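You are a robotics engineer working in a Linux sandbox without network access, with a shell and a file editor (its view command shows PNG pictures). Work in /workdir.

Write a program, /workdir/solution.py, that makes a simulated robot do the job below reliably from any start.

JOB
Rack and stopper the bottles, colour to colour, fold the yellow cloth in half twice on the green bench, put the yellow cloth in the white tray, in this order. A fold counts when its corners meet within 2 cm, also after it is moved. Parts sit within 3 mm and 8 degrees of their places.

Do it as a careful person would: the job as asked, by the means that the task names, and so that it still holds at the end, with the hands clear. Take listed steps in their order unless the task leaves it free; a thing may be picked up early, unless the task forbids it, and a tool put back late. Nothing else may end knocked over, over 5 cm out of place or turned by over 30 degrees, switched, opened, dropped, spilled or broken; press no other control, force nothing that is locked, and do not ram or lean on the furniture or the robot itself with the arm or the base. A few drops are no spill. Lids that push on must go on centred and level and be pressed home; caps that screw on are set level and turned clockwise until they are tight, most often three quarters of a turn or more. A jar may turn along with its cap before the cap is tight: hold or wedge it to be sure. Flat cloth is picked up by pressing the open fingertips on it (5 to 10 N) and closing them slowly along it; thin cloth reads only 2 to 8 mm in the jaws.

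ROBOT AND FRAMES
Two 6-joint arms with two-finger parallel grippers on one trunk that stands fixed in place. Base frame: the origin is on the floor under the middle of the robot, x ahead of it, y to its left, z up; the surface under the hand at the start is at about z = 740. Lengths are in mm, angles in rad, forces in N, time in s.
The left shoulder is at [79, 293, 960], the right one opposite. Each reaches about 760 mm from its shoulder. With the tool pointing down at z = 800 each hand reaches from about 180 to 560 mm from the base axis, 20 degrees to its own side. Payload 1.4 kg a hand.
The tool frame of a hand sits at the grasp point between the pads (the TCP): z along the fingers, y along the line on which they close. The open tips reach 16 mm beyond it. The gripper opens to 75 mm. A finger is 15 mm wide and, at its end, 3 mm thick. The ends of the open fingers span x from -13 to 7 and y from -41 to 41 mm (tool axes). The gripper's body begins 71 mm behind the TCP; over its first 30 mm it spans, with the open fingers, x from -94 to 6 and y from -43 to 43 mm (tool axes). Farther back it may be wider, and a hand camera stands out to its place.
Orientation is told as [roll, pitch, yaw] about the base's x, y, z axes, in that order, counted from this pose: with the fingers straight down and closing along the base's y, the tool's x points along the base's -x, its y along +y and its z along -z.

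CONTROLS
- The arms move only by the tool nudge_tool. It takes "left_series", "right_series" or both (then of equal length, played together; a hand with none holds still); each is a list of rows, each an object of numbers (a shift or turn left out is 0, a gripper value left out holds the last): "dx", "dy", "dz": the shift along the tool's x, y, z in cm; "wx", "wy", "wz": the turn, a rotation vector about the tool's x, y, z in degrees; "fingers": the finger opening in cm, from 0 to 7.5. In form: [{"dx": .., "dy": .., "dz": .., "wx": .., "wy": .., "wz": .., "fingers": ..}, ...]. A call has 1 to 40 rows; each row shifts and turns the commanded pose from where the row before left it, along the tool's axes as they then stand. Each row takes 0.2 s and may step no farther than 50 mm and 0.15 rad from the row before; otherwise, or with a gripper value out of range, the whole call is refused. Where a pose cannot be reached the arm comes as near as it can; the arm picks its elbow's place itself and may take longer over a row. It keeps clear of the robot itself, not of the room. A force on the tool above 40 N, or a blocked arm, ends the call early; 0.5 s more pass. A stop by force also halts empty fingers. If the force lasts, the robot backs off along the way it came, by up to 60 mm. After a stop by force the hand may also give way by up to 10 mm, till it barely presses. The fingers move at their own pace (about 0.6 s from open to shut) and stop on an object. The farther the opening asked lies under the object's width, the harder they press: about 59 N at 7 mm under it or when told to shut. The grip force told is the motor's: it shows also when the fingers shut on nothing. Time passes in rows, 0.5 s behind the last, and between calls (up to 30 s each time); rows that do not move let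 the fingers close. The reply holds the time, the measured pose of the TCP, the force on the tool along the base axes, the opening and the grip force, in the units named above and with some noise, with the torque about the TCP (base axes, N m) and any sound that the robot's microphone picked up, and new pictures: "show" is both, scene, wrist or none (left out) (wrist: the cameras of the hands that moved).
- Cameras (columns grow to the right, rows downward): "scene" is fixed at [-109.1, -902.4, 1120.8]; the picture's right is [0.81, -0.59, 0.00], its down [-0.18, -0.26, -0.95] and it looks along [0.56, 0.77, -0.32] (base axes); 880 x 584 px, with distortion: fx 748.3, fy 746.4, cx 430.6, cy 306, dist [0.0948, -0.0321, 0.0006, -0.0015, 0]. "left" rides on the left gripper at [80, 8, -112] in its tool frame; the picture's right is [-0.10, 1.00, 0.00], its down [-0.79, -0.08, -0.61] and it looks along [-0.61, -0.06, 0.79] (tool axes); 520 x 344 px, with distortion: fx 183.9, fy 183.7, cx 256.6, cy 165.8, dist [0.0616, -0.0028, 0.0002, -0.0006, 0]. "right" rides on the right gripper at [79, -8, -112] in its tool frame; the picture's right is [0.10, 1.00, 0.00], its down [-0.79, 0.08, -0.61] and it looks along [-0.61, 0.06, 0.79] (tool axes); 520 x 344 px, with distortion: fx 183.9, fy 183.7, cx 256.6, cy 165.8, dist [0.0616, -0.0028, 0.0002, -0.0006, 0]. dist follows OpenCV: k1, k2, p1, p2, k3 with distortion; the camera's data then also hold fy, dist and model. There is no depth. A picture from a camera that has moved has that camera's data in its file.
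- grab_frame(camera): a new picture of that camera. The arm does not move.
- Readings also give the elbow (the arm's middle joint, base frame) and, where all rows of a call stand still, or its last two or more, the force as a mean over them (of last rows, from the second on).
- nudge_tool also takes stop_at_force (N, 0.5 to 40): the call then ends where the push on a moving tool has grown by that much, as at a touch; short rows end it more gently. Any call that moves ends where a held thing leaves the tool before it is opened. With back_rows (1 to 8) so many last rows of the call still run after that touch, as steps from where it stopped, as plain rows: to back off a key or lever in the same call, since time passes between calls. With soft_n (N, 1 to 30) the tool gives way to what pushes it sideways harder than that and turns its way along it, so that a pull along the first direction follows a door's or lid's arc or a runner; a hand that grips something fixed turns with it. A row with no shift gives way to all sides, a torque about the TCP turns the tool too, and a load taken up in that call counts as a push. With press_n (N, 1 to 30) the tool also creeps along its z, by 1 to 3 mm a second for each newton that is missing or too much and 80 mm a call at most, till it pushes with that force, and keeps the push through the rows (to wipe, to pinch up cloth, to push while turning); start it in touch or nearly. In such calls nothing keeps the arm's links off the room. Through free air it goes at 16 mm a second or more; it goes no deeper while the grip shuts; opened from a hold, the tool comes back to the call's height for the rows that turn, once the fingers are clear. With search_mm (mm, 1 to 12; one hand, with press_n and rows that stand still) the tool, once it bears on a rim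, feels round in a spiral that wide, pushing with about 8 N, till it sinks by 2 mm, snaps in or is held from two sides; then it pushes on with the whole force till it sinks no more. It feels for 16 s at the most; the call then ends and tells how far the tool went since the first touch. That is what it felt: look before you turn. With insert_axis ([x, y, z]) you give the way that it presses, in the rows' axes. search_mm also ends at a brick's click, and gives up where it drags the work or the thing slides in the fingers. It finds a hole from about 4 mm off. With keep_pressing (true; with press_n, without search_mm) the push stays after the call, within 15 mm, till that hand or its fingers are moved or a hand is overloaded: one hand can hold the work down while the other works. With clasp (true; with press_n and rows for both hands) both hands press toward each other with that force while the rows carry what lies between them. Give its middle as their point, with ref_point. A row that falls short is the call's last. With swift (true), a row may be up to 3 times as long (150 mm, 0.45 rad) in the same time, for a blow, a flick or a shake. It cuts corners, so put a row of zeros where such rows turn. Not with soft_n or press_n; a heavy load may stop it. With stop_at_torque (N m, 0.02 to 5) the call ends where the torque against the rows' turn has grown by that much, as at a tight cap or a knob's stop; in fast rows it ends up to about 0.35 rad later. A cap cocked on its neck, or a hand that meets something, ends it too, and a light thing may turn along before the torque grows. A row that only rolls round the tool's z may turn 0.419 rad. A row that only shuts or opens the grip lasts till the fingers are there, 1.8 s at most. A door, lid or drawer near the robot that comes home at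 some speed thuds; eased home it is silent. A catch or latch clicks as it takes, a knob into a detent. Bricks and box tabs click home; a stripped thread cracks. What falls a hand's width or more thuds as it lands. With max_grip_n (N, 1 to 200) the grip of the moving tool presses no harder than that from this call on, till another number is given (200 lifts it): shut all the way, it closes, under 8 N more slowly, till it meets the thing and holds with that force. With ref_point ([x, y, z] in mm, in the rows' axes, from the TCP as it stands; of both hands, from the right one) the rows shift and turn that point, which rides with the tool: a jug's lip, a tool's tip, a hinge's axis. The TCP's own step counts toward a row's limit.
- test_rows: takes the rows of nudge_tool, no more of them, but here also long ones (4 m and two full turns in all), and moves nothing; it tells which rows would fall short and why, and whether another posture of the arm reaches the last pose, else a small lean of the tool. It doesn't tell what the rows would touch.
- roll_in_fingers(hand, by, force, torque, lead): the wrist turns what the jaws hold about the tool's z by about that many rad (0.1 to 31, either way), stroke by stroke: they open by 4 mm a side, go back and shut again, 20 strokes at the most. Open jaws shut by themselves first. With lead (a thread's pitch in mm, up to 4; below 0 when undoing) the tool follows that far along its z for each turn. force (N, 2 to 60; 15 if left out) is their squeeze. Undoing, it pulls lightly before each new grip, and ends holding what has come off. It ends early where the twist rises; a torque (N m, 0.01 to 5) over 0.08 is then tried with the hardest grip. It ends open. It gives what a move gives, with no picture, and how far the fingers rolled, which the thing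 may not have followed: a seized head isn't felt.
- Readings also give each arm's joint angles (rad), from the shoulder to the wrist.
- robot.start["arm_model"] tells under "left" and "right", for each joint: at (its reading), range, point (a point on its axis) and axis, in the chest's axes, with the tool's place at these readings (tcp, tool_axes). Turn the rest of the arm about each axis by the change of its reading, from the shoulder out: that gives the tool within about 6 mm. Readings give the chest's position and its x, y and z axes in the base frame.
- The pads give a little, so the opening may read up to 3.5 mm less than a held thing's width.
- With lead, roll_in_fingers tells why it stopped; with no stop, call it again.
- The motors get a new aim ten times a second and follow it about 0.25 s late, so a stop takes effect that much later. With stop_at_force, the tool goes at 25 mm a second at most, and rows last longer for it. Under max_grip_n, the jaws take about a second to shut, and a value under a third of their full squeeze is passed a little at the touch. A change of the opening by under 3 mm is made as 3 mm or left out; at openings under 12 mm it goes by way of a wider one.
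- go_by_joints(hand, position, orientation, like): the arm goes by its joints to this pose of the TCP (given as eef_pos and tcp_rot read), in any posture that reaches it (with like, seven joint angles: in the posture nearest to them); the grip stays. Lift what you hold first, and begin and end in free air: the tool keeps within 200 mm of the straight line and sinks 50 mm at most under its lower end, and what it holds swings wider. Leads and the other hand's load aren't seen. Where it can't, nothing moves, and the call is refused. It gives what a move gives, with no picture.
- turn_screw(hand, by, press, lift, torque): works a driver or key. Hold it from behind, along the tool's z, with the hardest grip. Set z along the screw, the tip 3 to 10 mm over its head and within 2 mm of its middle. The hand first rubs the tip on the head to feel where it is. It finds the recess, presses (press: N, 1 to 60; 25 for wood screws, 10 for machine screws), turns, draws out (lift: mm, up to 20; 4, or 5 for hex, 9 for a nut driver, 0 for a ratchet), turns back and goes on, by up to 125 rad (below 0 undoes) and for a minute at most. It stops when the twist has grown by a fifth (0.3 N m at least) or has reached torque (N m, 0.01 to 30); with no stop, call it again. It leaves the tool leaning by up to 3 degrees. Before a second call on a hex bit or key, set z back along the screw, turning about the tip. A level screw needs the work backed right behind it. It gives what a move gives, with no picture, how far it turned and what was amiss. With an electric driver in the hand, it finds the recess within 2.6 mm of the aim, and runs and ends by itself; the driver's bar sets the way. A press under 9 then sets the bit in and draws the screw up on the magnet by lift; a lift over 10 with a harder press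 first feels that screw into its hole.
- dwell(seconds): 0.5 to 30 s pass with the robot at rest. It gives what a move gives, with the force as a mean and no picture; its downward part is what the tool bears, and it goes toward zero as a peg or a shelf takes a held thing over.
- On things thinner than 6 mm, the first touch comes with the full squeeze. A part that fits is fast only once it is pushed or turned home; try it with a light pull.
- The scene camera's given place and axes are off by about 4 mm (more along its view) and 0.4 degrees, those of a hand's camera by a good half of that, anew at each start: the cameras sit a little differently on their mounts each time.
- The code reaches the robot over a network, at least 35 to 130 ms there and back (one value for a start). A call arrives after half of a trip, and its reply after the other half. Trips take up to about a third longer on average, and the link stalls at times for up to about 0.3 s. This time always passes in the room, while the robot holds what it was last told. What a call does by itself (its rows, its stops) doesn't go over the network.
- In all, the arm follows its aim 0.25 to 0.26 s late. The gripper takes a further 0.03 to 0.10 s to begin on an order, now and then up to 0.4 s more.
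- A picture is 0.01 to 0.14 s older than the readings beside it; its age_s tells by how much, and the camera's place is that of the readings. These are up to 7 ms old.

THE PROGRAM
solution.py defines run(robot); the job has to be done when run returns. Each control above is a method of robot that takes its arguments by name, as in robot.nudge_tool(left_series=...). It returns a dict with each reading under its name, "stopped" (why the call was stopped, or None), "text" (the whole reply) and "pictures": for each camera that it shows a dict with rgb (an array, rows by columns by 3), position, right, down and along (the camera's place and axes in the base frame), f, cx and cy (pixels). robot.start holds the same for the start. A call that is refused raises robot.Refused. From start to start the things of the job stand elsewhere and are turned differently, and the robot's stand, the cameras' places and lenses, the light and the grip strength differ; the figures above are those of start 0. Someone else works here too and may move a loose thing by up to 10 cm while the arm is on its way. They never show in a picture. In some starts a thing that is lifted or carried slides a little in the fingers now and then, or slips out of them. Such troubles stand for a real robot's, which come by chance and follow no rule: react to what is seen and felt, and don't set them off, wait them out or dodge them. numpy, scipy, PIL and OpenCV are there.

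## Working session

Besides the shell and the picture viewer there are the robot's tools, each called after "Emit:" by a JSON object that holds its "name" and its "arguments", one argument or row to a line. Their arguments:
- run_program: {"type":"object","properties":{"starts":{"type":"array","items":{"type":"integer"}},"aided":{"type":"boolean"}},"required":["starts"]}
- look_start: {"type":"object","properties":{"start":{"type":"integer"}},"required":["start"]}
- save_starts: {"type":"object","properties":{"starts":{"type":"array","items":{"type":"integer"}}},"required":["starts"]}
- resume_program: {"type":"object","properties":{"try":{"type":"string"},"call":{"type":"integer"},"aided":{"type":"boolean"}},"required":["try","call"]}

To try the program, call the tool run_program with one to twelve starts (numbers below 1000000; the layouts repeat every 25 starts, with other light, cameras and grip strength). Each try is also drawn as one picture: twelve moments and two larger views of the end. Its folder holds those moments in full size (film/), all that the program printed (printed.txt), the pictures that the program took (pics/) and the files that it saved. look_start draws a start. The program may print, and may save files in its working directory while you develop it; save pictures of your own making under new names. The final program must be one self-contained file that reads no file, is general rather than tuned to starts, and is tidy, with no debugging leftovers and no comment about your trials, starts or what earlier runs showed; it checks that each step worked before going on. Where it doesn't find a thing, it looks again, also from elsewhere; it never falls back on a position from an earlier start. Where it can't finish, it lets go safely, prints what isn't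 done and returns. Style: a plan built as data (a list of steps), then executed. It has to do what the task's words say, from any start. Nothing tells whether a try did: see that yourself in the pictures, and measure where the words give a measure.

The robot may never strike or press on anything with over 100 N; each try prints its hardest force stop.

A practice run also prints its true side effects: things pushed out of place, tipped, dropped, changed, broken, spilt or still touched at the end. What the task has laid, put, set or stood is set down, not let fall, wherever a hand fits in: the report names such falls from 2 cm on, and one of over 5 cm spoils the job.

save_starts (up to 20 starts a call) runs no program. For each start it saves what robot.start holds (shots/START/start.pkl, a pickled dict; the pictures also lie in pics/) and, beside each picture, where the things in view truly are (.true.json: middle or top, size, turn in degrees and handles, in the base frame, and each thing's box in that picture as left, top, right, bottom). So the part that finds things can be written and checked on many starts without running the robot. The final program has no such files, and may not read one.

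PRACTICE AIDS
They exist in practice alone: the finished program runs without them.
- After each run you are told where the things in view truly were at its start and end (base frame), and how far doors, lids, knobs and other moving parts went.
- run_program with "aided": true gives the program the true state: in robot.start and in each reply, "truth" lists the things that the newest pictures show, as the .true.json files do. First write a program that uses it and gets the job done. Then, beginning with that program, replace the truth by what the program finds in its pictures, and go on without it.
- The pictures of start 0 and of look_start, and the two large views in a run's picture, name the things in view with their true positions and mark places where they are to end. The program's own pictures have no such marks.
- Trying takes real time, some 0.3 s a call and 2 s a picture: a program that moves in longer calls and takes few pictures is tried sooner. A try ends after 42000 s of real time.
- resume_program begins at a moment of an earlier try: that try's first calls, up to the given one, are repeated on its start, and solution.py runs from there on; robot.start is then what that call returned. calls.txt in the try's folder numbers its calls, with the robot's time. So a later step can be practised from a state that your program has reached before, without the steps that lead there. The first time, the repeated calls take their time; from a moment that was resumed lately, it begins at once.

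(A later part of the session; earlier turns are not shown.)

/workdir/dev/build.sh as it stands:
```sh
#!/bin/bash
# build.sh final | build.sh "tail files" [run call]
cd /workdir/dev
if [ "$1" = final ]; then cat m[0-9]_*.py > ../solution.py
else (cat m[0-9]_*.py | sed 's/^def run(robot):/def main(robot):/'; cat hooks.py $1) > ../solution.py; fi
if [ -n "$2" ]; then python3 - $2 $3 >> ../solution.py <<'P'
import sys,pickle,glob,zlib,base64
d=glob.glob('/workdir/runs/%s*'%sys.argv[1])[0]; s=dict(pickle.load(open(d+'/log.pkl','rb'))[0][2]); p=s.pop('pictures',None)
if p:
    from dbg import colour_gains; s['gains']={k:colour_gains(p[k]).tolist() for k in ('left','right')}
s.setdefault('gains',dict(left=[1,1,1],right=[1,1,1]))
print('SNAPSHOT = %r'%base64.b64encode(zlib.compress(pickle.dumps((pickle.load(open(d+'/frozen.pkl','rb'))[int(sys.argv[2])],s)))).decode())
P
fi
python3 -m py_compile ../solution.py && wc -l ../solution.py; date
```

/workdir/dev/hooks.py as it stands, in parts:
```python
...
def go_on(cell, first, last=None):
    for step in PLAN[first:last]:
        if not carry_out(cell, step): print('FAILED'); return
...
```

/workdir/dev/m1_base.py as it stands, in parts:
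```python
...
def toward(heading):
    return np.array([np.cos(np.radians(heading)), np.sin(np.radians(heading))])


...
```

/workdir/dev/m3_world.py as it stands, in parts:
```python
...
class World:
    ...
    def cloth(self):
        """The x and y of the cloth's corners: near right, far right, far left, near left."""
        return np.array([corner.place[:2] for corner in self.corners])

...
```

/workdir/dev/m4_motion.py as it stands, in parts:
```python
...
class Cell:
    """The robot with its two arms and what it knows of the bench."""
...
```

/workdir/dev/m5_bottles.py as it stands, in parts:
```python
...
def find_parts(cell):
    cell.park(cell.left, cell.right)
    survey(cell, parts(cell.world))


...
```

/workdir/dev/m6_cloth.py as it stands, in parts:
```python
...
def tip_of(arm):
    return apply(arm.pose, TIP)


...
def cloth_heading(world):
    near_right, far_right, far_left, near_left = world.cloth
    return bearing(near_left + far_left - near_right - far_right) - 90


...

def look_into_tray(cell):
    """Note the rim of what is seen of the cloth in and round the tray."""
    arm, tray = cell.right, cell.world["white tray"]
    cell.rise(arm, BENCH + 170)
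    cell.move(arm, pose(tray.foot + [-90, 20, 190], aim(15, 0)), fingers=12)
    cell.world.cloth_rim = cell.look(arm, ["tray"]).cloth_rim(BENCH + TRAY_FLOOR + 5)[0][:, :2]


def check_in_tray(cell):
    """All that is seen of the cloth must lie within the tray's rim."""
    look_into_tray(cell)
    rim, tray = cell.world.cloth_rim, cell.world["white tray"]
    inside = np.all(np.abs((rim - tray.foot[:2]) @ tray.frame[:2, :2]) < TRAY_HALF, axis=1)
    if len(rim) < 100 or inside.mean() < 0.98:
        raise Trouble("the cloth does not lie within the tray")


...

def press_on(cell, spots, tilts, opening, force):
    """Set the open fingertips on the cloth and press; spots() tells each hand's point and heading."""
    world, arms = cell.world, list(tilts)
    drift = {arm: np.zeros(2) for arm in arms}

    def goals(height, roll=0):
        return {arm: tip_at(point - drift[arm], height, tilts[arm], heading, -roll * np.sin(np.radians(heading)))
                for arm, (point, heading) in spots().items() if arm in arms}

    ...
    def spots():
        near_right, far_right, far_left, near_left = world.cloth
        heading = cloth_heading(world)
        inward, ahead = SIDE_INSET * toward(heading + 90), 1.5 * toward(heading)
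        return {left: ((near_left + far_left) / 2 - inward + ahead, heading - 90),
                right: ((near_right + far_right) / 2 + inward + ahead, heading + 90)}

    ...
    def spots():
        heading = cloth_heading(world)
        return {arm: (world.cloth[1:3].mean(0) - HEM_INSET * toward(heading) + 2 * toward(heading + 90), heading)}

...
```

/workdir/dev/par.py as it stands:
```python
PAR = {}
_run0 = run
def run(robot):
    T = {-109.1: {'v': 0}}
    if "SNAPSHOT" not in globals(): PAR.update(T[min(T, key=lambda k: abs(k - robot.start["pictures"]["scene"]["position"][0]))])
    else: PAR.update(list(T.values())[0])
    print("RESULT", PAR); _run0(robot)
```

Emit:
{"name": "run_program", "arguments": {
  "starts": [500,501,502,503,504,505,506,507,508,509,510,511]
}}

```text
start 500: the program ran to its end; ended at 680 s after 420 calls; force stops 0; side effects: none; picture: runs/154_start500/film.png
truly, at the start (base frame, mm): bottle rack middle [440.0, 160.0, 753.0], turned -90.0 degrees; red density bottle middle [638.0, 95.0, 783.0], turned -90.0 degrees; red stopper middle [569.0, 167.0, 765.0], turned -90.0 degrees; blue density bottle middle [639.0, 239.0, 783.0], turned -90.0 degrees; blue stopper middle [568.0, 95.0, 765.0], turned -90.0 degrees; black density bottle middle [639.0, 167.0, 783.0], turned -90.0 degrees; black stopper middle [569.0, 239.0, 765.0], turned -90.0 degrees; yellow cloth middle [514.0, -160.0, 741.0], its own corners [[367.0, -326.0, 741.0], [664.0, -329.0, 742.0], [662.0, 10.0, 741.0], [364.0, 6.0, 746.0]], 100% lying open; green bench top [520.0, -160.0, 740.0], turned -90.0 degrees; cloth tray top [510.0, -490.0, 744.0], turned -90.0 degrees
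truly, at the end (base frame, mm): bottle rack middle [441.0, 160.0, 753.0], turned -90.0 degrees; red density bottle middle [446.0, 232.0, 789.0], turned -125.0 degrees; red stopper middle [446.0, 232.0, 835.0], turned -86.0 degrees; blue density bottle middle [447.0, 159.0, 789.0], turned -75.0 degrees; blue stopper middle [447.0, 159.0, 835.0], turned -59.0 degrees; black density bottle middle [447.0, 87.0, 789.0], turned -106.0 degrees; black stopper middle [447.0, 86.0, 835.0], turned -96.0 degrees; yellow cloth middle [528.0, -501.0, 748.0], its own corners [[612.0, -437.0, 746.0], [613.0, -439.0, 745.0], [614.0, -436.0, 749.0], [608.0, -431.0, 747.0]], 26% lying open; green bench top [520.0, -160.0, 740.0], turned -90.0 degrees; cloth tray top [510.0, -490.0, 744.0], turned -90.0 degrees; white tray middle [510.0, -490.0, 752.0], turned -90.0 degrees; bottle tray middle [607.0, 168.0, 748.0], turned -90.0 degrees
truly, parts that move: chest of test sheets this monday drawer slides from 0 (shut) to 260 (open) mm: 0 at the start, 0 to 0 on the way, 0 at the end
Trying to make sure that the folds have held: the layers do not lie square on each other.
Trying to make sure that the folds have held: the layers do not lie square on each other.
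Not done: make sure that the folds have held.

start 501: the program ran to its end; ended at 583 s after 345 calls; force stops 0; side effects: none; picture: runs/154_start501/film.png
truly, at the start (base frame, mm): bottle rack middle [440.0, 310.0, 753.0], turned -90.0 degrees; red density bottle middle [626.0, 237.0, 783.0], turned -90.0 degrees; red stopper middle [556.0, 309.0, 765.0], turned -90.0 degrees; blue density bottle middle [626.0, 381.0, 783.0], turned -90.0 degrees; blue stopper middle [556.0, 237.0, 765.0], turned -90.0 degrees; black density bottle middle [626.0, 309.0, 783.0], turned -90.0 degrees; black stopper middle [556.0, 381.0, 765.0], turned -90.0 degrees; yellow cloth middle [514.0, -10.0, 741.0], its own corners [[367.0, -176.0, 741.0], [664.0, -179.0, 742.0], [662.0, 160.0, 741.0], [364.0, 156.0, 746.0]], 100% lying open; green bench top [520.0, -10.0, 740.0], turned -90.0 degrees; cloth tray top [510.0, -340.0, 744.0], turned -90.0 degrees; bottle tray middle [596.0, 309.0, 748.0], turned -90.0 degrees; white tray middle [510.0, -340.0, 752.0], turned -90.0 degrees
truly, at the end (base frame, mm): bottle rack middle [440.0, 310.0, 753.0], turned -90.0 degrees; red density bottle middle [445.0, 382.0, 789.0], turned -27.0 degrees; red stopper middle [445.0, 382.0, 835.0], turned -79.0 degrees; blue density bottle middle [444.0, 310.0, 789.0], turned -51.0 degrees; blue stopper middle [444.0, 310.0, 835.0], turned -80.0 degrees; black density bottle middle [444.0, 238.0, 789.0], turned -100.0 degrees; black stopper middle [444.0, 238.0, 835.0], turned -139.0 degrees; yellow cloth middle [513.0, -344.0, 748.0], its own corners [[578.0, -264.0, 746.0], [582.0, -265.0, 745.0], [592.0, -268.0, 747.0], [589.0, -268.0, 745.0]], 26% lying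 open; green bench top [520.0, -10.0, 740.0], turned -90.0 degrees; cloth tray top [510.0, -340.0, 744.0], turned -90.0 degrees; white tray middle [510.0, -340.0, 752.0], turned -90.0 degrees; bottle tray middle [595.0, 308.0, 748.0], turned -89.0 degrees
truly, parts that move: chest of test sheets this monday drawer slides from 0 (shut) to 260 (open) mm: 0 at the start, 0 to 0 on the way, 0 at the end; chest of test sheets this tuesday drawer slides from 0 (shut) to 260 (open) mm: 0 at the start, 0 to 0 on the way, 0 at the end
The job is done.

start 502: the program ran to its end; ended at 517 s after 312 calls; force stops 0; side effects: none; picture: runs/154_start502/film.png
truly, at the start (base frame, mm): bottle rack middle [440.0, 260.0, 753.0], turned -90.0 degrees; red density bottle middle [637.0, 177.0, 783.0], turned -90.0 degrees; red stopper middle [568.0, 249.0, 765.0], turned -90.0 degrees; blue density bottle middle [638.0, 321.0, 783.0], turned -90.0 degrees; blue stopper middle [567.0, 177.0, 765.0], turned -90.0 degrees; black density bottle middle [638.0, 249.0, 783.0], turned -90.0 degrees; black stopper middle [568.0, 321.0, 765.0], turned -90.0 degrees; yellow cloth middle [514.0, -60.0, 741.0], its own corners [[367.0, -226.0, 741.0], [664.0, -229.0, 742.0], [662.0, 110.0, 741.0], [364.0, 106.0, 746.0]], 100% lying open; green bench top [520.0, -60.0, 740.0], turned -90.0 degrees; cloth tray top [510.0, -390.0, 744.0], turned -90.0 degrees; white tray middle [510.0, -390.0, 752.0], turned -90.0 degrees
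truly, at the end (base frame, mm): bottle rack middle [440.0, 260.0, 753.0], turned -90.0 degrees; red density bottle middle [446.0, 332.0, 789.0], turned -29.0 degrees; red stopper middle [445.0, 331.0, 835.0], turned -80.0 degrees; blue density bottle middle [446.0, 260.0, 789.0], turned -69.0 degrees; blue stopper middle [446.0, 260.0, 835.0], turned -83.0 degrees; black density bottle middle [447.0, 188.0, 789.0], turned -102.0 degrees; black stopper middle [446.0, 188.0, 835.0], turned -124.0 degrees; yellow cloth middle [508.0, -396.0, 748.0], its own corners [[569.0, -313.0, 747.0], [576.0, -316.0, 745.0], [597.0, -326.0, 745.0], [571.0, -310.0, 748.0]], 28% lying open; green bench top [520.0, -60.0, 740.0], turned -90.0 degrees; cloth tray top [510.0, -390.0, 744.0], turned -90.0 degrees; white tray middle [510.0, -390.0, 752.0], turned -90.0 degrees; bottle tray middle [606.0, 249.0, 748.0], turned -90.0 degrees
truly, parts that move: chest of test sheets this monday drawer slides from 0 (shut) to 260 (open) mm: 0 at the start, 0 to 0 on the way, 0 at the end; chest of test sheets this tuesday drawer slides from 0 (shut) to 260 (open) mm: 0 at the start, 0 to 0 on the way, 0 at the end
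The job is done.

start 503: the program ran to its end; ended at 566 s after 338 calls; force stops 0; side effects: none; picture: runs/154_start503/film.png
truly, at the start (base frame, mm): bottle rack middle [440.0, 210.0, 753.0], turned -90.0 degrees; red density bottle middle [641.0, 131.0, 783.0], turned -86.0 degrees; red stopper middle [566.0, 198.0, 765.0], turned -86.0 degrees; blue density bottle middle [631.0, 275.0, 783.0], turned -86.0 degrees; blue stopper middle [571.0, 126.0, 765.0], turned -86.0 degrees; black density bottle middle [636.0, 203.0, 783.0], turned -86.0 degrees; black stopper middle [561.0, 270.0, 765.0], turned -86.0 degrees; yellow cloth middle [514.0, -110.0, 741.0], its own corners [[367.0, -276.0, 741.0], [664.0, -279.0, 742.0], [662.0, 60.0, 741.0], [364.0, 56.0, 746.0]], 100% lying open; green bench top [520.0, -110.0, 740.0], turned -90.0 degrees; cloth tray top [510.0, -440.0, 744.0], turned -90.0 degrees
truly, at the end (base frame, mm): bottle rack middle [441.0, 210.0, 753.0], turned -90.0 degrees; red density bottle middle [446.0, 282.0, 789.0], turned -118.0 degrees; red stopper middle [446.0, 281.0, 835.0], turned -78.0 degrees; blue density bottle middle [446.0, 210.0, 789.0], turned -67.0 degrees; blue stopper middle [446.0, 210.0, 837.0], turned -65.0 degrees; black density bottle middle [445.0, 138.0, 789.0], turned -100.0 degrees; black stopper middle [444.0, 138.0, 836.0], turned -122.0 degrees; yellow cloth middle [525.0, -443.0, 748.0], its own corners [[600.0, -371.0, 746.0], [604.0, -376.0, 745.0], [610.0, -373.0, 749.0], [604.0, -371.0, 747.0]], 27% lying open; green bench top [520.0, -110.0, 740.0], turned -90.0 degrees; cloth tray top [510.0, -440.0, 744.0], turned -90.0 degrees; white tray middle [510.0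, -440.0, 752.0], turned -90.0 degrees; bottle tray middle [605.0, 199.0, 748.0], turned -86.0 degrees
Trying to make sure that the folds have held: the layers do not lie square on each other.
Trying to make sure that the folds have held: the layers do not lie square on each other.
Not done: make sure that the folds have held.

start 504: the program ran to its end; ended at 574 s after 356 calls; force stops 0; side effects: none; picture: runs/154_start504/film.png
truly, at the start (base frame, mm): bottle rack middle [440.0, 260.0, 753.0], turned -90.0 degrees; red density bottle middle [624.0, 176.0, 783.0], turned -89.0 degrees; red stopper middle [553.0, 247.0, 765.0], turned -89.0 degrees; blue density bottle middle [622.0, 320.0, 783.0], turned -89.0 degrees; blue stopper middle [554.0, 175.0, 765.0], turned -89.0 degrees; black density bottle middle [623.0, 248.0, 783.0], turned -89.0 degrees; black stopper middle [552.0, 319.0, 765.0], turned -89.0 degrees; yellow cloth middle [514.0, -60.0, 741.0], its own corners [[367.0, -226.0, 741.0], [664.0, -229.0, 742.0], [662.0, 110.0, 741.0], [364.0, 106.0, 746.0]], 100% lying open; green bench top [520.0, -60.0, 740.0], turned -90.0 degrees; cloth tray top [510.0, -390.0, 744.0], turned -90.0 degrees
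truly, at the end (base frame, mm): bottle rack middle [440.0, 260.0, 753.0], turned -90.0 degrees; red density bottle middle [445.0, 331.0, 789.0], turned -24.0 degrees; red stopper middle [445.0, 331.0, 835.0], turned -78.0 degrees; blue density bottle middle [445.0, 261.0, 789.0], turned -67.0 degrees; blue stopper middle [445.0, 260.0, 835.0], turned -82.0 degrees; black density bottle middle [445.0, 188.0, 789.0], turned -98.0 degrees; black stopper middle [445.0, 187.0, 835.0], turned -123.0 degrees; yellow cloth middle [509.0, -396.0, 749.0], its own corners [[582.0, -319.0, 746.0], [585.0, -320.0, 745.0], [587.0, -321.0, 749.0], [577.0, -318.0, 748.0]], 26% lying open; green bench top [520.0, -60.0, 740.0], turned -90.0 degrees; cloth tray top [510.0, -390.0, 744.0], turned -90.0 degrees; white tray middle [510.0, -390.0, 752.0], turned -90.0 degrees; bottle tray middle [591.0, 248.0, 748.0], turned -89.0 degrees
truly, parts that move: chest of test sheets this monday drawer slides from 0 (shut) to 260 (open) mm: 0 at the start, 0 to 0 on the way, 0 at the end; chest of test sheets this tuesday drawer slides from 0 (shut) to 260 (open) mm: 0 at the start, 0 to 0 on the way, 0 at the end
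The job is done.

start 505: the program ran to its end; ended at 614 s after 368 calls; force stops 0; side effects: none; picture: runs/154_start505/film.png
truly, at the start (base frame, mm): bottle rack middle [440.0, 360.0, 753.0], turned -90.0 degrees; red density bottle middle [620.0, 288.0, 783.0], turned -90.0 degrees; red stopper middle [550.0, 360.0, 765.0], turned -90.0 degrees; blue density bottle middle [620.0, 432.0, 783.0], turned -90.0 degrees; blue stopper middle [550.0, 288.0, 765.0], turned -90.0 degrees; black density bottle middle [620.0, 360.0, 783.0], turned -90.0 degrees; black stopper middle [550.0, 432.0, 765.0], turned -90.0 degrees; yellow cloth middle [514.0, 40.0, 741.0], its own corners [[367.0, -126.0, 741.0], [664.0, -129.0, 742.0], [662.0, 210.0, 741.0], [364.0, 206.0, 746.0]], 100% lying open; green bench top [520.0, 40.0, 740.0], turned -90.0 degrees; cloth tray top [510.0, -290.0, 744.0], turned -90.0 degrees; white tray middle [510.0, -290.0, 752.0], turned -90.0 degrees; bottle tray middle [590.0, 360.0, 748.0], turned -90.0 degrees
truly, at the end (base frame, mm): bottle rack middle [440.0, 360.0, 753.0], turned -90.0 degrees; red density bottle middle [445.0, 432.0, 789.0], turned -25.0 degrees; red stopper middle [445.0, 432.0, 835.0], turned -78.0 degrees; blue density bottle middle [444.0, 360.0, 789.0], turned -124.0 degrees; blue stopper middle [443.0, 360.0, 835.0], turned -80.0 degrees; black density bottle middle [444.0, 288.0, 789.0], turned -99.0 degrees; black stopper middle [443.0, 288.0, 835.0], turned -61.0 degrees; yellow cloth middle [512.0, -303.0, 748.0], its own corners [[588.0, -226.0, 747.0], [591.0, -227.0, 745.0], [592.0, -230.0, 747.0], [575.0, -225.0, 748.0]], 26% lying open; green bench top [520.0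, 40.0, 740.0], turned -90.0 degrees; cloth tray top [510.0, -290.0, 744.0], turned -90.0 degrees; white tray middle [510.0, -290.0, 752.0], turned -90.0 degrees; bottle tray middle [591.0, 360.0, 748.0], turned -90.0 degrees
truly, parts that move: chest of test sheets this monday drawer slides from 0 (shut) to 260 (open) mm: 0 at the start, 0 to 0 on the way, 0 at the end; chest of test sheets this tuesday drawer slides from 0 (shut) to 260 (open) mm: 0 at the start, 0 to 0 on the way, 0 at the end
The job is done.

start 506: the program ran to its end; ended at 532 s after 301 calls; force stops 0; side effects: none; picture: runs/154_start506/film.png
truly, at the start (base frame, mm): bottle rack middle [440.0, 310.0, 753.0], turned -90.0 degrees; red density bottle middle [626.0, 231.0, 783.0], turned -89.0 degrees; red stopper middle [555.0, 303.0, 765.0], turned -89.0 degrees; blue density bottle middle [624.0, 375.0, 783.0], turned -89.0 degrees; blue stopper middle [556.0, 231.0, 765.0], turned -89.0 degrees; black density bottle middle [625.0, 303.0, 783.0], turned -89.0 degrees; black stopper middle [554.0, 375.0, 765.0], turned -89.0 degrees; yellow cloth middle [514.0, -10.0, 741.0], its own corners [[367.0, -176.0, 741.0], [664.0, -179.0, 742.0], [662.0, 160.0, 741.0], [364.0, 156.0, 746.0]], 100% lying open; green bench top [520.0, -10.0, 740.0], turned -90.0 degrees; cloth tray top [510.0, -340.0, 744.0], turned -90.0 degrees
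truly, at the end (base frame, mm): bottle rack middle [440.0, 310.0, 753.0], turned -90.0 degrees; red density bottle middle [445.0, 382.0, 789.0], turned -25.0 degrees; red stopper middle [445.0, 382.0, 835.0], turned -77.0 degrees; blue density bottle middle [445.0, 310.0, 789.0], turned -50.0 degrees; blue stopper middle [445.0, 310.0, 835.0], turned -79.0 degrees; black density bottle middle [445.0, 238.0, 789.0], turned -98.0 degrees; black stopper middle [445.0, 238.0, 835.0], turned -63.0 degrees; yellow cloth middle [514.0, -346.0, 748.0], its own corners [[585.0, -269.0, 746.0], [589.0, -271.0, 745.0], [587.0, -267.0, 749.0], [586.0, -268.0, 747.0]], 27% lying open; green bench top [520.0, -10.0, 740.0], turned -90.0 degrees; cloth tray top [510.0, -340.0, 744.0], turned -90.0 degrees; white tray middle [510.0, -340.0, 752.0], turned -90.0 degrees; bottle tray middle [594.0, 303.0, 748.0], turned -89.0 degrees
The job is done.

start 507: the program ran to its end; ended at 587 s after 348 calls; force stops 0; side effects: none; picture: runs/154_start507/film.png
truly, at the start (base frame, mm): bottle rack middle [440.0, 360.0, 753.0], turned -90.0 degrees; red density bottle middle [622.0, 281.0, 783.0], turned -92.0 degrees; red stopper middle [554.0, 355.0, 765.0], turned -92.0 degrees; blue density bottle middle [626.0, 425.0, 783.0], turned -92.0 degrees; blue stopper middle [552.0, 284.0, 765.0], turned -92.0 degrees; black density bottle middle [624.0, 353.0, 783.0], turned -92.0 degrees; black stopper middle [556.0, 427.0, 765.0], turned -92.0 degrees; yellow cloth middle [514.0, 40.0, 741.0], its own corners [[367.0, -126.0, 741.0], [664.0, -129.0, 742.0], [662.0, 210.0, 741.0], [364.0, 206.0, 746.0]], 100% lying open; green bench top [520.0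, 40.0, 740.0], turned -90.0 degrees; cloth tray top [510.0, -290.0, 744.0], turned -90.0 degrees; bottle tray middle [594.0, 354.0, 748.0], turned -92.0 degrees; white tray middle [510.0, -290.0, 752.0], turned -90.0 degrees
truly, at the end (base frame, mm): bottle rack middle [440.0, 360.0, 753.0], turned -90.0 degrees; red density bottle middle [445.0, 432.0, 789.0], turned -102.0 degrees; red stopper middle [444.0, 431.0, 836.0], turned -79.0 degrees; blue density bottle middle [445.0, 360.0, 789.0], turned -50.0 degrees; blue stopper middle [444.0, 360.0, 835.0], turned -81.0 degrees; black density bottle middle [445.0, 288.0, 789.0], turned -100.0 degrees; black stopper middle [444.0, 287.0, 835.0], turned -138.0 degrees; yellow cloth middle [512.0, -298.0, 748.0], its own corners [[581.0, -220.0, 746.0], [583.0, -221.0, 745.0], [594.0, -225.0, 749.0], [588.0, -221.0, 747.0]], 26% lying open; green bench top [520.0, 40.0, 740.0], turned -90.0 degrees; cloth tray top [510.0, -290.0, 744.0], turned -90.0 degrees; white tray middle [510.0, -290.0, 752.0], turned -90.0 degrees; bottle tray middle [593.0, 354.0, 748.0], turned -92.0 degrees
truly, parts that move: chest of test sheets this monday drawer slides from 0 (shut) to 260 (open) mm: 0 at the start, 0 to 0 on the way, 0 at the end; chest of test sheets this tuesday drawer slides from 0 (shut) to 260 (open) mm: 0 at the start, 0 to 0 on the way, 0 at the end
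The job is done.

start 508: the program ran to its end; ended at 604 s after 377 calls; force stops 0; side effects: none; picture: runs/154_start508/film.png
truly, at the start (base frame, mm): bottle rack middle [440.0, 210.0, 753.0], turned -90.0 degrees; red density bottle middle [632.0, 119.0, 783.0], turned -90.0 degrees; red stopper middle [562.0, 191.0, 765.0], turned -90.0 degrees; blue density bottle middle [631.0, 263.0, 783.0], turned -90.0 degrees; blue stopper middle [562.0, 119.0, 765.0], turned -90.0 degrees; black density bottle middle [632.0, 191.0, 783.0], turned -90.0 degrees; black stopper middle [561.0, 263.0, 765.0], turned -90.0 degrees; yellow cloth middle [514.0, -110.0, 741.0], its own corners [[367.0, -276.0, 741.0], [664.0, -279.0, 742.0], [662.0, 60.0, 741.0], [364.0, 56.0, 746.0]], 100% lying open; green bench top [520.0, -110.0, 740.0], turned -90.0 degrees; cloth tray top [510.0, -440.0, 744.0], turned -90.0 degrees; white tray middle [510.0, -440.0, 752.0], turned -90.0 degrees
truly, at the end (base frame, mm): bottle rack middle [440.0, 210.0, 753.0], turned -90.0 degrees; red density bottle middle [444.0, 282.0, 789.0], turned -30.0 degrees; red stopper middle [444.0, 282.0, 835.0], turned -79.0 degrees; blue density bottle middle [446.0, 211.0, 789.0], turned -69.0 degrees; blue stopper middle [445.0, 211.0, 835.0], turned -83.0 degrees; black density bottle middle [444.0, 138.0, 789.0], turned -102.0 degrees; black stopper middle [443.0, 138.0, 835.0], turned -123.0 degrees; yellow cloth middle [515.0, -452.0, 749.0], its own corners [[599.0, -386.0, 746.0], [601.0, -387.0, 745.0], [595.0, -383.0, 750.0], [591.0, -380.0, 747.0]], 26% lying open; green bench top [520.0, -110.0, 740.0], turned -90.0 degrees; cloth tray top [510.0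, -440.0, 744.0], turned -90.0 degrees; white tray middle [510.0, -440.0, 752.0], turned -90.0 degrees; bottle tray middle [601.0, 191.0, 748.0], turned -90.0 degrees
Trying to make sure that the folds have held: the layers do not lie square on each other.
Trying to make sure that the folds have held: the layers do not lie square on each other.
Not done: make sure that the folds have held.

start 509: the program ran to its end; ended at 607 s after 370 calls; force stops 0; side effects: none; picture: runs/154_start509/film.png
truly, at the start (base frame, mm): bottle rack middle [440.0, 310.0, 753.0], turned -90.0 degrees; red density bottle middle [639.0, 221.0, 783.0], turned -87.0 degrees; red stopper middle [565.0, 289.0, 765.0], turned -87.0 degrees; blue density bottle middle [631.0, 365.0, 783.0], turned -87.0 degrees; blue stopper middle [569.0, 217.0, 765.0], turned -87.0 degrees; black density bottle middle [635.0, 293.0, 783.0], turned -87.0 degrees; black stopper middle [561.0, 361.0, 765.0], turned -87.0 degrees; yellow cloth middle [514.0, -10.0, 741.0], its own corners [[367.0, -176.0, 741.0], [664.0, -179.0, 742.0], [662.0, 160.0, 741.0], [364.0, 156.0, 746.0]], 100% lying open; green bench top [520.0, -10.0, 740.0], turned -90.0 degrees; cloth tray top [510.0, -340.0, 744.0], turned -90.0 degrees; white tray middle [510.0, -340.0, 752.0], turned -90.0 degrees
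truly, at the end (base frame, mm): bottle rack middle [441.0, 310.0, 753.0], turned -90.0 degrees; red density bottle middle [446.0, 381.0, 789.0], turned -112.0 degrees; red stopper middle [446.0, 380.0, 835.0], turned -72.0 degrees; blue density bottle middle [447.0, 310.0, 789.0], turned -47.0 degrees; blue stopper middle [447.0, 310.0, 835.0], turned -76.0 degrees; black density bottle middle [446.0, 238.0, 789.0], turned -95.0 degrees; black stopper middle [446.0, 237.0, 835.0], turned -103.0 degrees; yellow cloth middle [509.0, -343.0, 748.0], its own corners [[579.0, -263.0, 746.0], [582.0, -264.0, 745.0], [580.0, -263.0, 749.0], [578.0, -262.0, 748.0]], 26% lying open; green bench top [520.0, -10.0, 740.0], turned -90.0 degrees; cloth tray top [510.0, -340.0, 744.0], turned -90.0 degrees; white tray middle [510.0, -340.0, 752.0], turned -90.0 degrees; bottle tray middle [604.0, 292.0, 748.0], turned -87.0 degrees
truly, parts that move: chest of test sheets this monday drawer slides from 0 (shut) to 260 (open) mm: 0 at the start, 0 to 0 on the way, 0 at the end
The job is done.

start 510: the program ran to its end; ended at 533 s after 313 calls; force stops 0; side effects: none; picture: runs/154_start510/film.png
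truly, at the start (base frame, mm): bottle rack middle [440.0, 260.0, 753.0], turned -90.0 degrees; red density bottle middle [639.0, 187.0, 783.0], turned -89.0 degrees; red stopper middle [567.0, 257.0, 765.0], turned -89.0 degrees; blue density bottle middle [635.0, 331.0, 783.0], turned -89.0 degrees; blue stopper middle [569.0, 185.0, 765.0], turned -89.0 degrees; black density bottle middle [637.0, 259.0, 783.0], turned -89.0 degrees; black stopper middle [565.0, 329.0, 765.0], turned -89.0 degrees; yellow cloth middle [514.0, -60.0, 741.0], its own corners [[367.0, -226.0, 741.0], [664.0, -229.0, 742.0], [662.0, 110.0, 741.0], [364.0, 106.0, 746.0]], 100% lying open; green bench top [520.0, -60.0, 740.0], turned -90.0 degrees; cloth tray top [510.0, -390.0, 744.0], turned -90.0 degrees
truly, at the end (base frame, mm): bottle rack middle [440.0, 260.0, 753.0], turned -90.0 degrees; red density bottle middle [445.0, 332.0, 789.0], turned -27.0 degrees; red stopper middle [444.0, 332.0, 835.0], turned -79.0 degrees; blue density bottle middle [446.0, 260.0, 789.0], turned -67.0 degrees; blue stopper middle [445.0, 260.0, 835.0], turned -82.0 degrees; black density bottle middle [445.0, 188.0, 789.0], turned -100.0 degrees; black stopper middle [444.0, 188.0, 835.0], turned -123.0 degrees; yellow cloth middle [513.0, -396.0, 748.0], its own corners [[585.0, -319.0, 746.0], [588.0, -320.0, 745.0], [590.0, -321.0, 749.0], [584.0, -319.0, 748.0]], 26% lying open; green bench top [520.0, -60.0, 740.0], turned -90.0 degrees; cloth tray top [510.0, -390.0, 744.0], turned -90.0 degrees; white tray middle [510.0, -390.0, 752.0], turned -90.0 degrees; bottle tray middle [606.0, 259.0, 748.0], turned -89.0 degrees
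The job is done.

start 511: the program ran to its end; ended at 562 s after 328 calls; force stops 0; side effects: none; picture: runs/154_start511/film.png
truly, at the start (base frame, mm): bottle rack middle [440.0, 260.0, 753.0], turned -90.0 degrees; red density bottle middle [630.0, 167.0, 783.0], turned -89.0 degrees; red stopper middle [559.0, 238.0, 765.0], turned -89.0 degrees; blue density bottle middle [627.0, 311.0, 783.0], turned -89.0 degrees; blue stopper middle [560.0, 166.0, 765.0], turned -89.0 degrees; black density bottle middle [629.0, 239.0, 783.0], turned -89.0 degrees; black stopper middle [557.0, 310.0, 765.0], turned -89.0 degrees; yellow cloth middle [514.0, -60.0, 741.0], its own corners [[367.0, -226.0, 741.0], [664.0, -229.0, 742.0], [662.0, 110.0, 741.0], [364.0, 106.0, 746.0]], 100% lying open; green bench top [520.0, -60.0, 740.0], turned -90.0 degrees; cloth tray top [510.0, -390.0, 744.0], turned -90.0 degrees; white tray middle [510.0, -390.0, 752.0], turned -90.0 degrees
truly, at the end (base frame, mm): bottle rack middle [440.0, 260.0, 753.0], turned -90.0 degrees; red density bottle middle [445.0, 332.0, 789.0], turned -26.0 degrees; red stopper middle [445.0, 332.0, 835.0], turned -76.0 degrees; blue density bottle middle [445.0, 259.0, 789.0], turned -65.0 degrees; blue stopper middle [445.0, 259.0, 835.0], turned -80.0 degrees; black density bottle middle [444.0, 188.0, 789.0], turned -99.0 degrees; black stopper middle [444.0, 187.0, 835.0], turned -61.0 degrees; yellow cloth middle [509.0, -397.0, 748.0], its own corners [[586.0, -324.0, 747.0], [588.0, -327.0, 745.0], [589.0, -328.0, 747.0], [573.0, -313.0, 748.0]], 27% lying open; green bench top [520.0, -60.0, 740.0], turned -90.0 degrees; cloth tray top [510.0, -390.0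, 744.0], turned -90.0 degrees; white tray middle [510.0, -390.0, 752.0], turned -90.0 degrees; bottle tray middle [598.0, 237.0, 748.0], turned -89.0 degrees
truly, parts that move: chest of test sheets this monday drawer slides from 0 (shut) to 260 (open) mm: 0 at the start, 0 to 0 on the way, 0 at the end
The job is done.
```

```bash
cd /workdir/dev; cp old/m7_137.py m7_plan.py; python3 - <<'P'
old=open('old/m6_137.py').read(); s=open('m6_cloth.py').read()
a=s.index('def look_into_tray(cell):'); b=s.index('def press_on(')
s=s[:a]+old[old.index('def check_in_tray(cell):'):old.index('def press_on(')]+s[b:]
open('m6_cloth.py','w').write(s)
P
diff old/m6_137.py m6_cloth.py | grep -c '^[<>]'
cat probe.py; for s in 502 511; do echo $s; tail -n 48 ../runs/154_start$s/calls.txt | awk '{if(p) printf "%s:%.0f ", $1, $2-p; p=$2}'; echo; done
```

```text
8
def run(robot):
    r = robot.nudge_tool(left_series=[{}], right_series=[{}], show="both")
    t = r.get("truth") or []
    if isinstance(t, dict): t = [x for v in t.values() for x in (v if isinstance(v, list) else [v])]
    seen = {x["name"]: x for x in t if isinstance(x, dict) and "name" in x}
    for n, x in sorted(seen.items()):
        if "stopper" in n or "density bottle" in n and "leaflet" not in n: print(n, x["centre"], "tilt", x.get("tilt"))
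        if n == "yellow cloth": print(n, x["own_corners"])
    print("widths", r["left_grip_width"], r["right_grip_width"])
502
266:1 267:1 268:2 269:2 270:1 271:1 272:1 273:2 274:1 275:2 276:1 277:8 278:9 279:1 280:1 281:3 282:1 283:2 284:1 285:2 286:1 287:2 288:1 289:2 290:1 291:3 292:2 293:1 294:1 295:1 296:1 297:3 298:4 299:1 300:1 301:3 302:2 303:4 304:2 305:1 306:2 307:2 308:2 309:1 310:1 311:1 312:2 
511
282:1 283:1 284:2 285:2 286:1 287:1 288:1 289:2 290:1 291:2 292:1 293:8 294:9 295:1 296:1 297:3 298:1 299:2 300:1 301:2 302:1 303:2 304:1 305:2 306:1 307:3 308:2 309:2 310:1 311:1 312:2 313:3 314:4 315:2 316:1 317:3 318:2 319:4 320:2 321:2 322:2 323:2 324:2 325:1 326:1 327:1 328:2 
```

```bash
cd /workdir/runs; python3 - <<'P'
import glob,re,numpy as np
for r in ('154','145','135'):
  for d in sorted(glob.glob(r+'_*')):
    t=np.array([float(l.split()[1]) for l in open(d+'/calls.txt') if l[0].isdigit()]); dt=np.diff(t)
    k=[i for i in range(len(dt)-1) if 7.3<dt[i]<10 and 7.8<dt[i+1]<10]
    if k:
        k=k[-1]; m=re.search(r'RESULT end.*FAR (\d+)',open(d+'/printed.txt').read())
        print(d,k+2,dt[k-6:k+2].round(1).tolist(),m and m[1])
P
sed -n '/    def rows_to/,/return rows/p' ../dev/m1_base.py
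```

```text
154_start500 383 [0.8, 1.3, 1.6, 1.3, 2.2, 1.2, 8.1, 8.7] None
154_start501 310 [0.8, 1.3, 2.1, 1.4, 6.2, 1.2, 8.2, 8.7] None
154_start502 277 [0.7, 1.2, 1.6, 1.4, 2.3, 1.2, 8.0, 8.7] None
154_start503 301 [0.8, 1.2, 2.2, 1.8, 6.2, 1.2, 8.3, 8.7] None
154_start504 321 [0.7, 1.2, 1.7, 1.5, 6.1, 1.2, 8.1, 8.7] None
154_start505 333 [0.8, 1.2, 1.7, 1.4, 6.2, 1.2, 8.2, 8.9] None
154_start506 266 [0.8, 1.3, 2.3, 2.0, 6.2, 1.3, 8.2, 8.8] None
154_start507 314 [0.7, 1.3, 2.0, 2.3, 6.2, 1.2, 8.2, 8.7] None
154_start508 340 [0.8, 1.1, 1.2, 1.4, 2.1, 1.2, 8.0, 8.7] None
154_start509 335 [0.8, 1.2, 2.3, 1.4, 6.1, 1.3, 8.1, 8.9] None
154_start510 278 [0.8, 1.4, 1.8, 1.4, 1.6, 1.2, 8.1, 8.7] None
154_start511 293 [0.8, 1.3, 1.7, 1.4, 1.6, 1.2, 8.2, 8.7] None
145_start412 69 [0.9, 1.2, 1.2, 1.4, 6.2, 1.2, 8.2, 8.7] 7
145_start413 93 [0.8, 1.2, 2.3, 2.0, 6.1, 1.3, 8.1, 8.7] 6
145_start414 77 [0.8, 1.2, 2.3, 1.9, 6.2, 1.1, 8.1, 8.7] 66
145_start415 97 [0.8, 1.2, 1.8, 1.3, 2.0, 1.2, 8.1, 8.6] 9
145_start416 89 [0.8, 1.2, 1.6, 1.4, 6.3, 1.2, 8.1, 8.7] 8
145_start417 85 [0.8, 1.2, 1.8, 1.9, 6.2, 1.2, 8.1, 8.7] 12
145_start418 71 [0.8, 1.2, 1.8, 1.4, 1.9, 1.2, 8.1, 8.7] 12
145_start419 73 [0.7, 1.2, 1.2, 1.4, 6.1, 1.2, 8.3, 8.7] 10
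145_start420 79 [0.7, 1.2, 5.8, 1.4, 6.1, 1.2, 8.3, 8.7] 6
145_start421 73 [0.8, 1.3, 1.7, 1.6, 2.1, 1.2, 8.2, 8.8] 8
145_start422 67 [0.8, 1.2, 1.6, 1.4, 6.1, 1.2, 8.1, 8.7] 7
145_start423 73 [0.8, 1.3, 1.7, 1.4, 6.2, 1.3, 8.2, 8.9] 8
135_start275 277 [0.8, 1.3, 1.8, 1.4, 6.1, 1.2, 8.4, 8.7] 16
135_start276 363 [0.8, 1.2, 5.8, 1.4, 2.4, 1.1, 8.3, 8.7] 36
135_start277 318 [0.9, 1.2, 1.7, 1.3, 6.2, 1.2, 8.2, 8.8] 14
135_start278 259 [0.8, 1.4, 5.8, 1.4, 2.4, 1.2, 8.1, 8.8] 8
135_start279 333 [0.8, 1.2, 1.5, 1.4, 6.2, 1.1, 8.2, 8.7] 14
135_start281 420 [0.8, 1.3, 1.6, 1.3, 6.2, 1.2, 8.2, 8.7] 5
135_start282 379 [0.8, 1.2, 2.3, 1.3, 1.8, 1.1, 8.5, 8.6] 9
135_start283 312 [0.8, 1.2, 2.4, 1.8, 6.2, 1.2, 8.1, 8.9] 9
135_start284 319 [0.8, 1.4, 1.8, 1.5, 6.3, 1.2, 8.3, 8.8] 15
135_start285 278 [0.8, 1.3, 2.3, 1.5, 6.1, 1.3, 8.1, 8.8] 7
135_start289 289 [0.8, 1.2, 2.1, 1.4, 2.3, 1.2, 8.2, 8.7] 8
    def rows_to(self, postures, leads):
        """Rows for nudge_tool that command these postures, with the push changing evenly to the one wanted."""
        rows, command = [], self.command
        pushes = np.linspace(self.push, self.push_wanted, len(postures) + 1)[1:]
        self.push = self.push_wanted
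        for q, lead, push in zip(postures, leads, pushes):
            goal = self.chain(q + lead - push * self.jacobian(q)[1][2] / self.STIFFNESS)[0]
            step = inverse(command) @ goal
            shift, rotation = step[:3, 3], turn_of(step[:3, :3])
            excess = max(np.linalg.norm(shift) / 49, np.linalg.norm(rotation) / 0.147, 1)
            shift, rotation = shift / excess, rotation / excess
            command = command @ pose(shift, turn(rotation))
            rows.append(dict(zip(("dx", "dy", "dz", "wx", "wy", "wz"),
                                 map(float, np.r_[shift / 10, np.degrees(rotation)]))))
        self.command = command
        return rows
```

```bash
cd /workdir/dev; cat > ../solution.py <<'P'
def run(robot):
    r = robot.nudge_tool(right_series=[{}], show="both")
    print(r["right_eef_pos"], r["right_grip_width"])
P
```

```text
(no output)
```

Emit:
{"name": "resume_program", "arguments": {
  "try": "154_start502",
  "call": 272,
  "aided": true
}}

```text
start 502: the program ran to its end; ended at 436 s after 1 calls; force stops 0; side effects: bottle cloth is still touched; picture: runs/155_start502/film.png
truly, at the start (base frame, mm): bottle rack middle [440.0, 260.0, 753.0], turned -90.0 degrees; red density bottle middle [637.0, 177.0, 783.0], turned -90.0 degrees; red stopper middle [568.0, 249.0, 765.0], turned -90.0 degrees; blue density bottle middle [638.0, 321.0, 783.0], turned -90.0 degrees; blue stopper middle [567.0, 177.0, 765.0], turned -90.0 degrees; black density bottle middle [638.0, 249.0, 783.0], turned -90.0 degrees; black stopper middle [568.0, 321.0, 765.0], turned -90.0 degrees; yellow cloth middle [514.0, -60.0, 741.0], its own corners [[367.0, -226.0, 741.0], [664.0, -229.0, 742.0], [662.0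, 110.0, 741.0], [364.0, 106.0, 746.0]], 100% lying open; green bench top [520.0, -60.0, 740.0], turned -90.0 degrees; cloth tray top [510.0, -390.0, 744.0], turned -90.0 degrees; white tray middle [510.0, -390.0, 752.0], turned -90.0 degrees
truly, at the end (base frame, mm): bottle rack middle [440.0, 260.0, 753.0], turned -90.0 degrees; red density bottle middle [446.0, 332.0, 789.0], turned -29.0 degrees; red stopper middle [445.0, 331.0, 835.0], turned -80.0 degrees; blue density bottle middle [446.0, 260.0, 789.0], turned -69.0 degrees; blue stopper middle [446.0, 260.0, 835.0], turned -83.0 degrees; black density bottle middle [447.0, 188.0, 789.0], turned -102.0 degrees; black stopper middle [446.0, 188.0, 835.0], turned -124.0 degrees; yellow cloth middle [362.0, -59.0, 742.0], its own corners [[433.0, -223.0, 741.0], [438.0, -226.0, 745.0], [430.0, 109.0, 743.0], [428.0, 109.0, 741.0]], 52% lying open; green bench top [520.0, -60.0, 740.0], turned -90.0 degrees; cloth tray top [510.0, -390.0, 744.0], turned -90.0 degrees; white tray middle [510.0, -390.0, 752.0], turned -90.0 degrees; bottle tray middle [606.0, 249.0, 748.0], turned -90.0 degrees; density bottle leaflet middle [793.0, -115.0, 873.0], turned -89.0 degrees
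[393.7, -50.3, 758.6] 54.1
```

Emit:
{"name": "resume_program", "arguments": {
  "try": "154_start502",
  "call": 280,
  "aided": true
}}

```text
start 502: the program ran to its end; ended at 461 s after 1 calls; force stops 0; side effects: bottle cloth is still touched; picture: runs/156_start502/film.png
truly, at the start (base frame, mm): bottle rack middle [440.0, 260.0, 753.0], turned -90.0 degrees; red density bottle middle [637.0, 177.0, 783.0], turned -90.0 degrees; red stopper middle [568.0, 249.0, 765.0], turned -90.0 degrees; blue density bottle middle [638.0, 321.0, 783.0], turned -90.0 degrees; blue stopper middle [567.0, 177.0, 765.0], turned -90.0 degrees; black density bottle middle [638.0, 249.0, 783.0], turned -90.0 degrees; black stopper middle [568.0, 321.0, 765.0], turned -90.0 degrees; yellow cloth middle [514.0, -60.0, 741.0], its own corners [[367.0, -226.0, 741.0], [664.0, -229.0, 742.0], [662.0, 110.0, 741.0], [364.0, 106.0, 746.0]], 100% lying open; green bench top [520.0, -60.0, 740.0], turned -90.0 degrees; cloth tray top [510.0, -390.0, 744.0], turned -90.0 degrees; white tray middle [510.0, -390.0, 752.0], turned -90.0 degrees
truly, at the end (base frame, mm): bottle rack middle [440.0, 260.0, 753.0], turned -90.0 degrees; red density bottle middle [446.0, 332.0, 789.0], turned -29.0 degrees; red stopper middle [445.0, 331.0, 835.0], turned -80.0 degrees; blue density bottle middle [446.0, 260.0, 789.0], turned -69.0 degrees; blue stopper middle [446.0, 260.0, 835.0], turned -83.0 degrees; black density bottle middle [447.0, 188.0, 789.0], turned -102.0 degrees; black stopper middle [446.0, 188.0, 835.0], turned -124.0 degrees; yellow cloth middle [387.0, -124.0, 745.0], its own corners [[466.0, -62.0, 742.0], [473.0, -69.0, 741.0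], [491.0, -83.0, 741.0], [470.0, -57.0, 744.0]], 28% lying open; green bench top [520.0, -60.0, 740.0], turned -90.0 degrees; cloth tray top [510.0, -390.0, 744.0], turned -90.0 degrees; white tray middle [510.0, -390.0, 752.0], turned -90.0 degrees; density bottle leaflet middle [793.0, -115.0, 873.0], turned -89.0 degrees
[402.0, -207.2, 774.8] 24.1
```

Emit:
{"name": "resume_program", "arguments": {
  "try": "154_start511",
  "call": 288,
  "aided": true
}}

```text
start 511: the program ran to its end; ended at 478 s after 1 calls; force stops 0; side effects: bottle cloth is still touched; picture: runs/157_start511/film.png
truly, at the start (base frame, mm): bottle rack middle [440.0, 260.0, 753.0], turned -90.0 degrees; red density bottle middle [630.0, 167.0, 783.0], turned -89.0 degrees; red stopper middle [559.0, 238.0, 765.0], turned -89.0 degrees; blue density bottle middle [627.0, 311.0, 783.0], turned -89.0 degrees; blue stopper middle [560.0, 166.0, 765.0], turned -89.0 degrees; black density bottle middle [629.0, 239.0, 783.0], turned -89.0 degrees; black stopper middle [557.0, 310.0, 765.0], turned -89.0 degrees; yellow cloth middle [514.0, -60.0, 741.0], its own corners [[367.0, -226.0, 741.0], [664.0, -229.0, 742.0], [662.0, 110.0, 741.0], [364.0, 106.0, 746.0]], 100% lying open; green bench top [520.0, -60.0, 740.0], turned -90.0 degrees; cloth tray top [510.0, -390.0, 744.0], turned -90.0 degrees; white tray middle [510.0, -390.0, 752.0], turned -90.0 degrees
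truly, at the end (base frame, mm): bottle rack middle [440.0, 260.0, 753.0], turned -90.0 degrees; red density bottle middle [445.0, 332.0, 789.0], turned -26.0 degrees; red stopper middle [445.0, 332.0, 835.0], turned -76.0 degrees; blue density bottle middle [445.0, 259.0, 789.0], turned -65.0 degrees; blue stopper middle [445.0, 259.0, 835.0], turned -80.0 degrees; black density bottle middle [444.0, 188.0, 789.0], turned -99.0 degrees; black stopper middle [444.0, 187.0, 835.0], turned -61.0 degrees; yellow cloth middle [364.0, -55.0, 742.0], its own corners [[443.0, -216.0, 741.0], [445.0, -219.0, 744.0], [427.0, 116.0, 742.0], [425.0, 117.0, 741.0]], 52% lying open; green bench top [520.0, -60.0, 740.0], turned -90.0 degrees; cloth tray top [510.0, -390.0, 744.0], turned -90.0 degrees; bottle tray middle [598.0, 237.0, 748.0], turned -89.0 degrees; white tray middle [510.0, -390.0, 752.0], turned -90.0 degrees; density bottle leaflet middle [798.0, -60.0, 873.0], turned -91.0 degrees
[396.3, -36.8, 761.7] 54.4
```

Emit:
{"name": "resume_program", "arguments": {
  "try": "154_start511",
  "call": 296,
  "aided": true
}}

```text
start 511: the program ran to its end; ended at 503 s after 1 calls; force stops 0; side effects: bottle cloth is still touched; picture: runs/158_start511/film.png
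truly, at the start (base frame, mm): bottle rack middle [440.0, 260.0, 753.0], turned -90.0 degrees; red density bottle middle [630.0, 167.0, 783.0], turned -89.0 degrees; red stopper middle [559.0, 238.0, 765.0], turned -89.0 degrees; blue density bottle middle [627.0, 311.0, 783.0], turned -89.0 degrees; blue stopper middle [560.0, 166.0, 765.0], turned -89.0 degrees; black density bottle middle [629.0, 239.0, 783.0], turned -89.0 degrees; black stopper middle [557.0, 310.0, 765.0], turned -89.0 degrees; yellow cloth middle [514.0, -60.0, 741.0], its own corners [[367.0, -226.0, 741.0], [664.0, -229.0, 742.0], [662.0, 110.0, 741.0], [364.0, 106.0, 746.0]], 100% lying open; green bench top [520.0, -60.0, 740.0], turned -90.0 degrees; cloth tray top [510.0, -390.0, 744.0], turned -90.0 degrees; white tray middle [510.0, -390.0, 752.0], turned -90.0 degrees
truly, at the end (base frame, mm): bottle rack middle [440.0, 260.0, 753.0], turned -90.0 degrees; red density bottle middle [445.0, 332.0, 789.0], turned -26.0 degrees; red stopper middle [445.0, 332.0, 835.0], turned -76.0 degrees; blue density bottle middle [445.0, 259.0, 789.0], turned -65.0 degrees; blue stopper middle [445.0, 259.0, 835.0], turned -80.0 degrees; black density bottle middle [444.0, 188.0, 789.0], turned -99.0 degrees; black stopper middle [444.0, 187.0, 835.0], turned -61.0 degrees; yellow cloth middle [395.0, -124.0, 745.0], its own corners [[488.0, -74.0, 743.0], [490.0, -79.0, 741.0], [490.0, -80.0, 744.0], [479.0, -59.0, 742.0]], 26% lying open; green bench top [520.0, -60.0, 740.0], turned -90.0 degrees; cloth tray top [510.0, -390.0, 744.0], turned -90.0 degrees; white tray middle [510.0, -390.0, 752.0], turned -90.0 degrees; density bottle leaflet middle [798.0, -60.0, 873.0], turned -91.0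 degrees
[406.1, -202.7, 771.1] 23.7
```

```bash
cd /workdir/dev; cat > a3.py <<'P'
_press0 = press_on; OFF = {}
def press_on(cell, spots, tilts, opening, force):
    if len(tilts) == 2: return _press0(cell, spots, tilts, opening, force)
    _press0(cell, lambda: {a: (p + (OFF['y'] - 2) * toward(h + 90), h) for a, (p, h) in spots().items()}, tilts, opening, force)
    a = cell.right; h = cloth_heading(cell.world); d = tip_of(a)[:2] - cell.world.cloth[1:3].mean(0)
    print('RESULT aim hem %.1f got %.1f y %.1f' % (HEM_INSET, -d @ toward(h), d @ toward(h + 90)))
def main(robot):
    global HEM_INSET
    rng = np.random.default_rng(int(abs(robot.start['pictures']['scene']['position'][0]) * 10))
    HEM_INSET = rng.uniform(*HEMS); OFF['y'] = SIDEWAYS
    cell = Cell(robot); find_parts(cell); go_on(cell, 7)
P
cat > a3.sh <<'P'
#!/bin/bash
python3 - "$@" <<'Q'
import sys,glob,re,numpy as np
R=[]
for r in sys.argv[1:]:
  for d in glob.glob('/workdir/runs/%s_*'%r):
    t=open(d+'/printed.txt').read().replace('np.float64','')
    a=re.findall(r'RESULT aim hem (\S+) got (\S+) y (\S+)',t); w=re.findall(r'RESULT pinch 2 \S+ (\S+)',t)
    o=[d.split('/')[-1].replace('_start','/'),'hem %s got %s y %s'%a[-1] if a else '','w'+'/'.join(w)]
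    for k in ('quarter','end'):
        for m in list(re.finditer(r'RESULT %s(.*)rel (\S+) FAR (\d+)'%k,t))[:1]: o.append('%s%s %s'%(k[0].upper(),m[3],re.sub(r',-?\d+\]',']',m[2])[1:-1].replace('],[',' ').strip('[]')))
    o+=[l[9:90] for l in t.split('\n') if re.search('^Trying|Error|^Not done|FAILED',l)][:2]
    R.append((float(a[-1][1]) if a else 0,' | '.join(o)))
for _,l in sorted(R): print(l)
Q
P
chmod +x a3.sh; echo "HEMS, SIDEWAYS = (40, 48), 4" > par.py; ./build.sh "par.py a3.py"
```

```text
2100 ../solution.py
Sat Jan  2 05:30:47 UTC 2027
```

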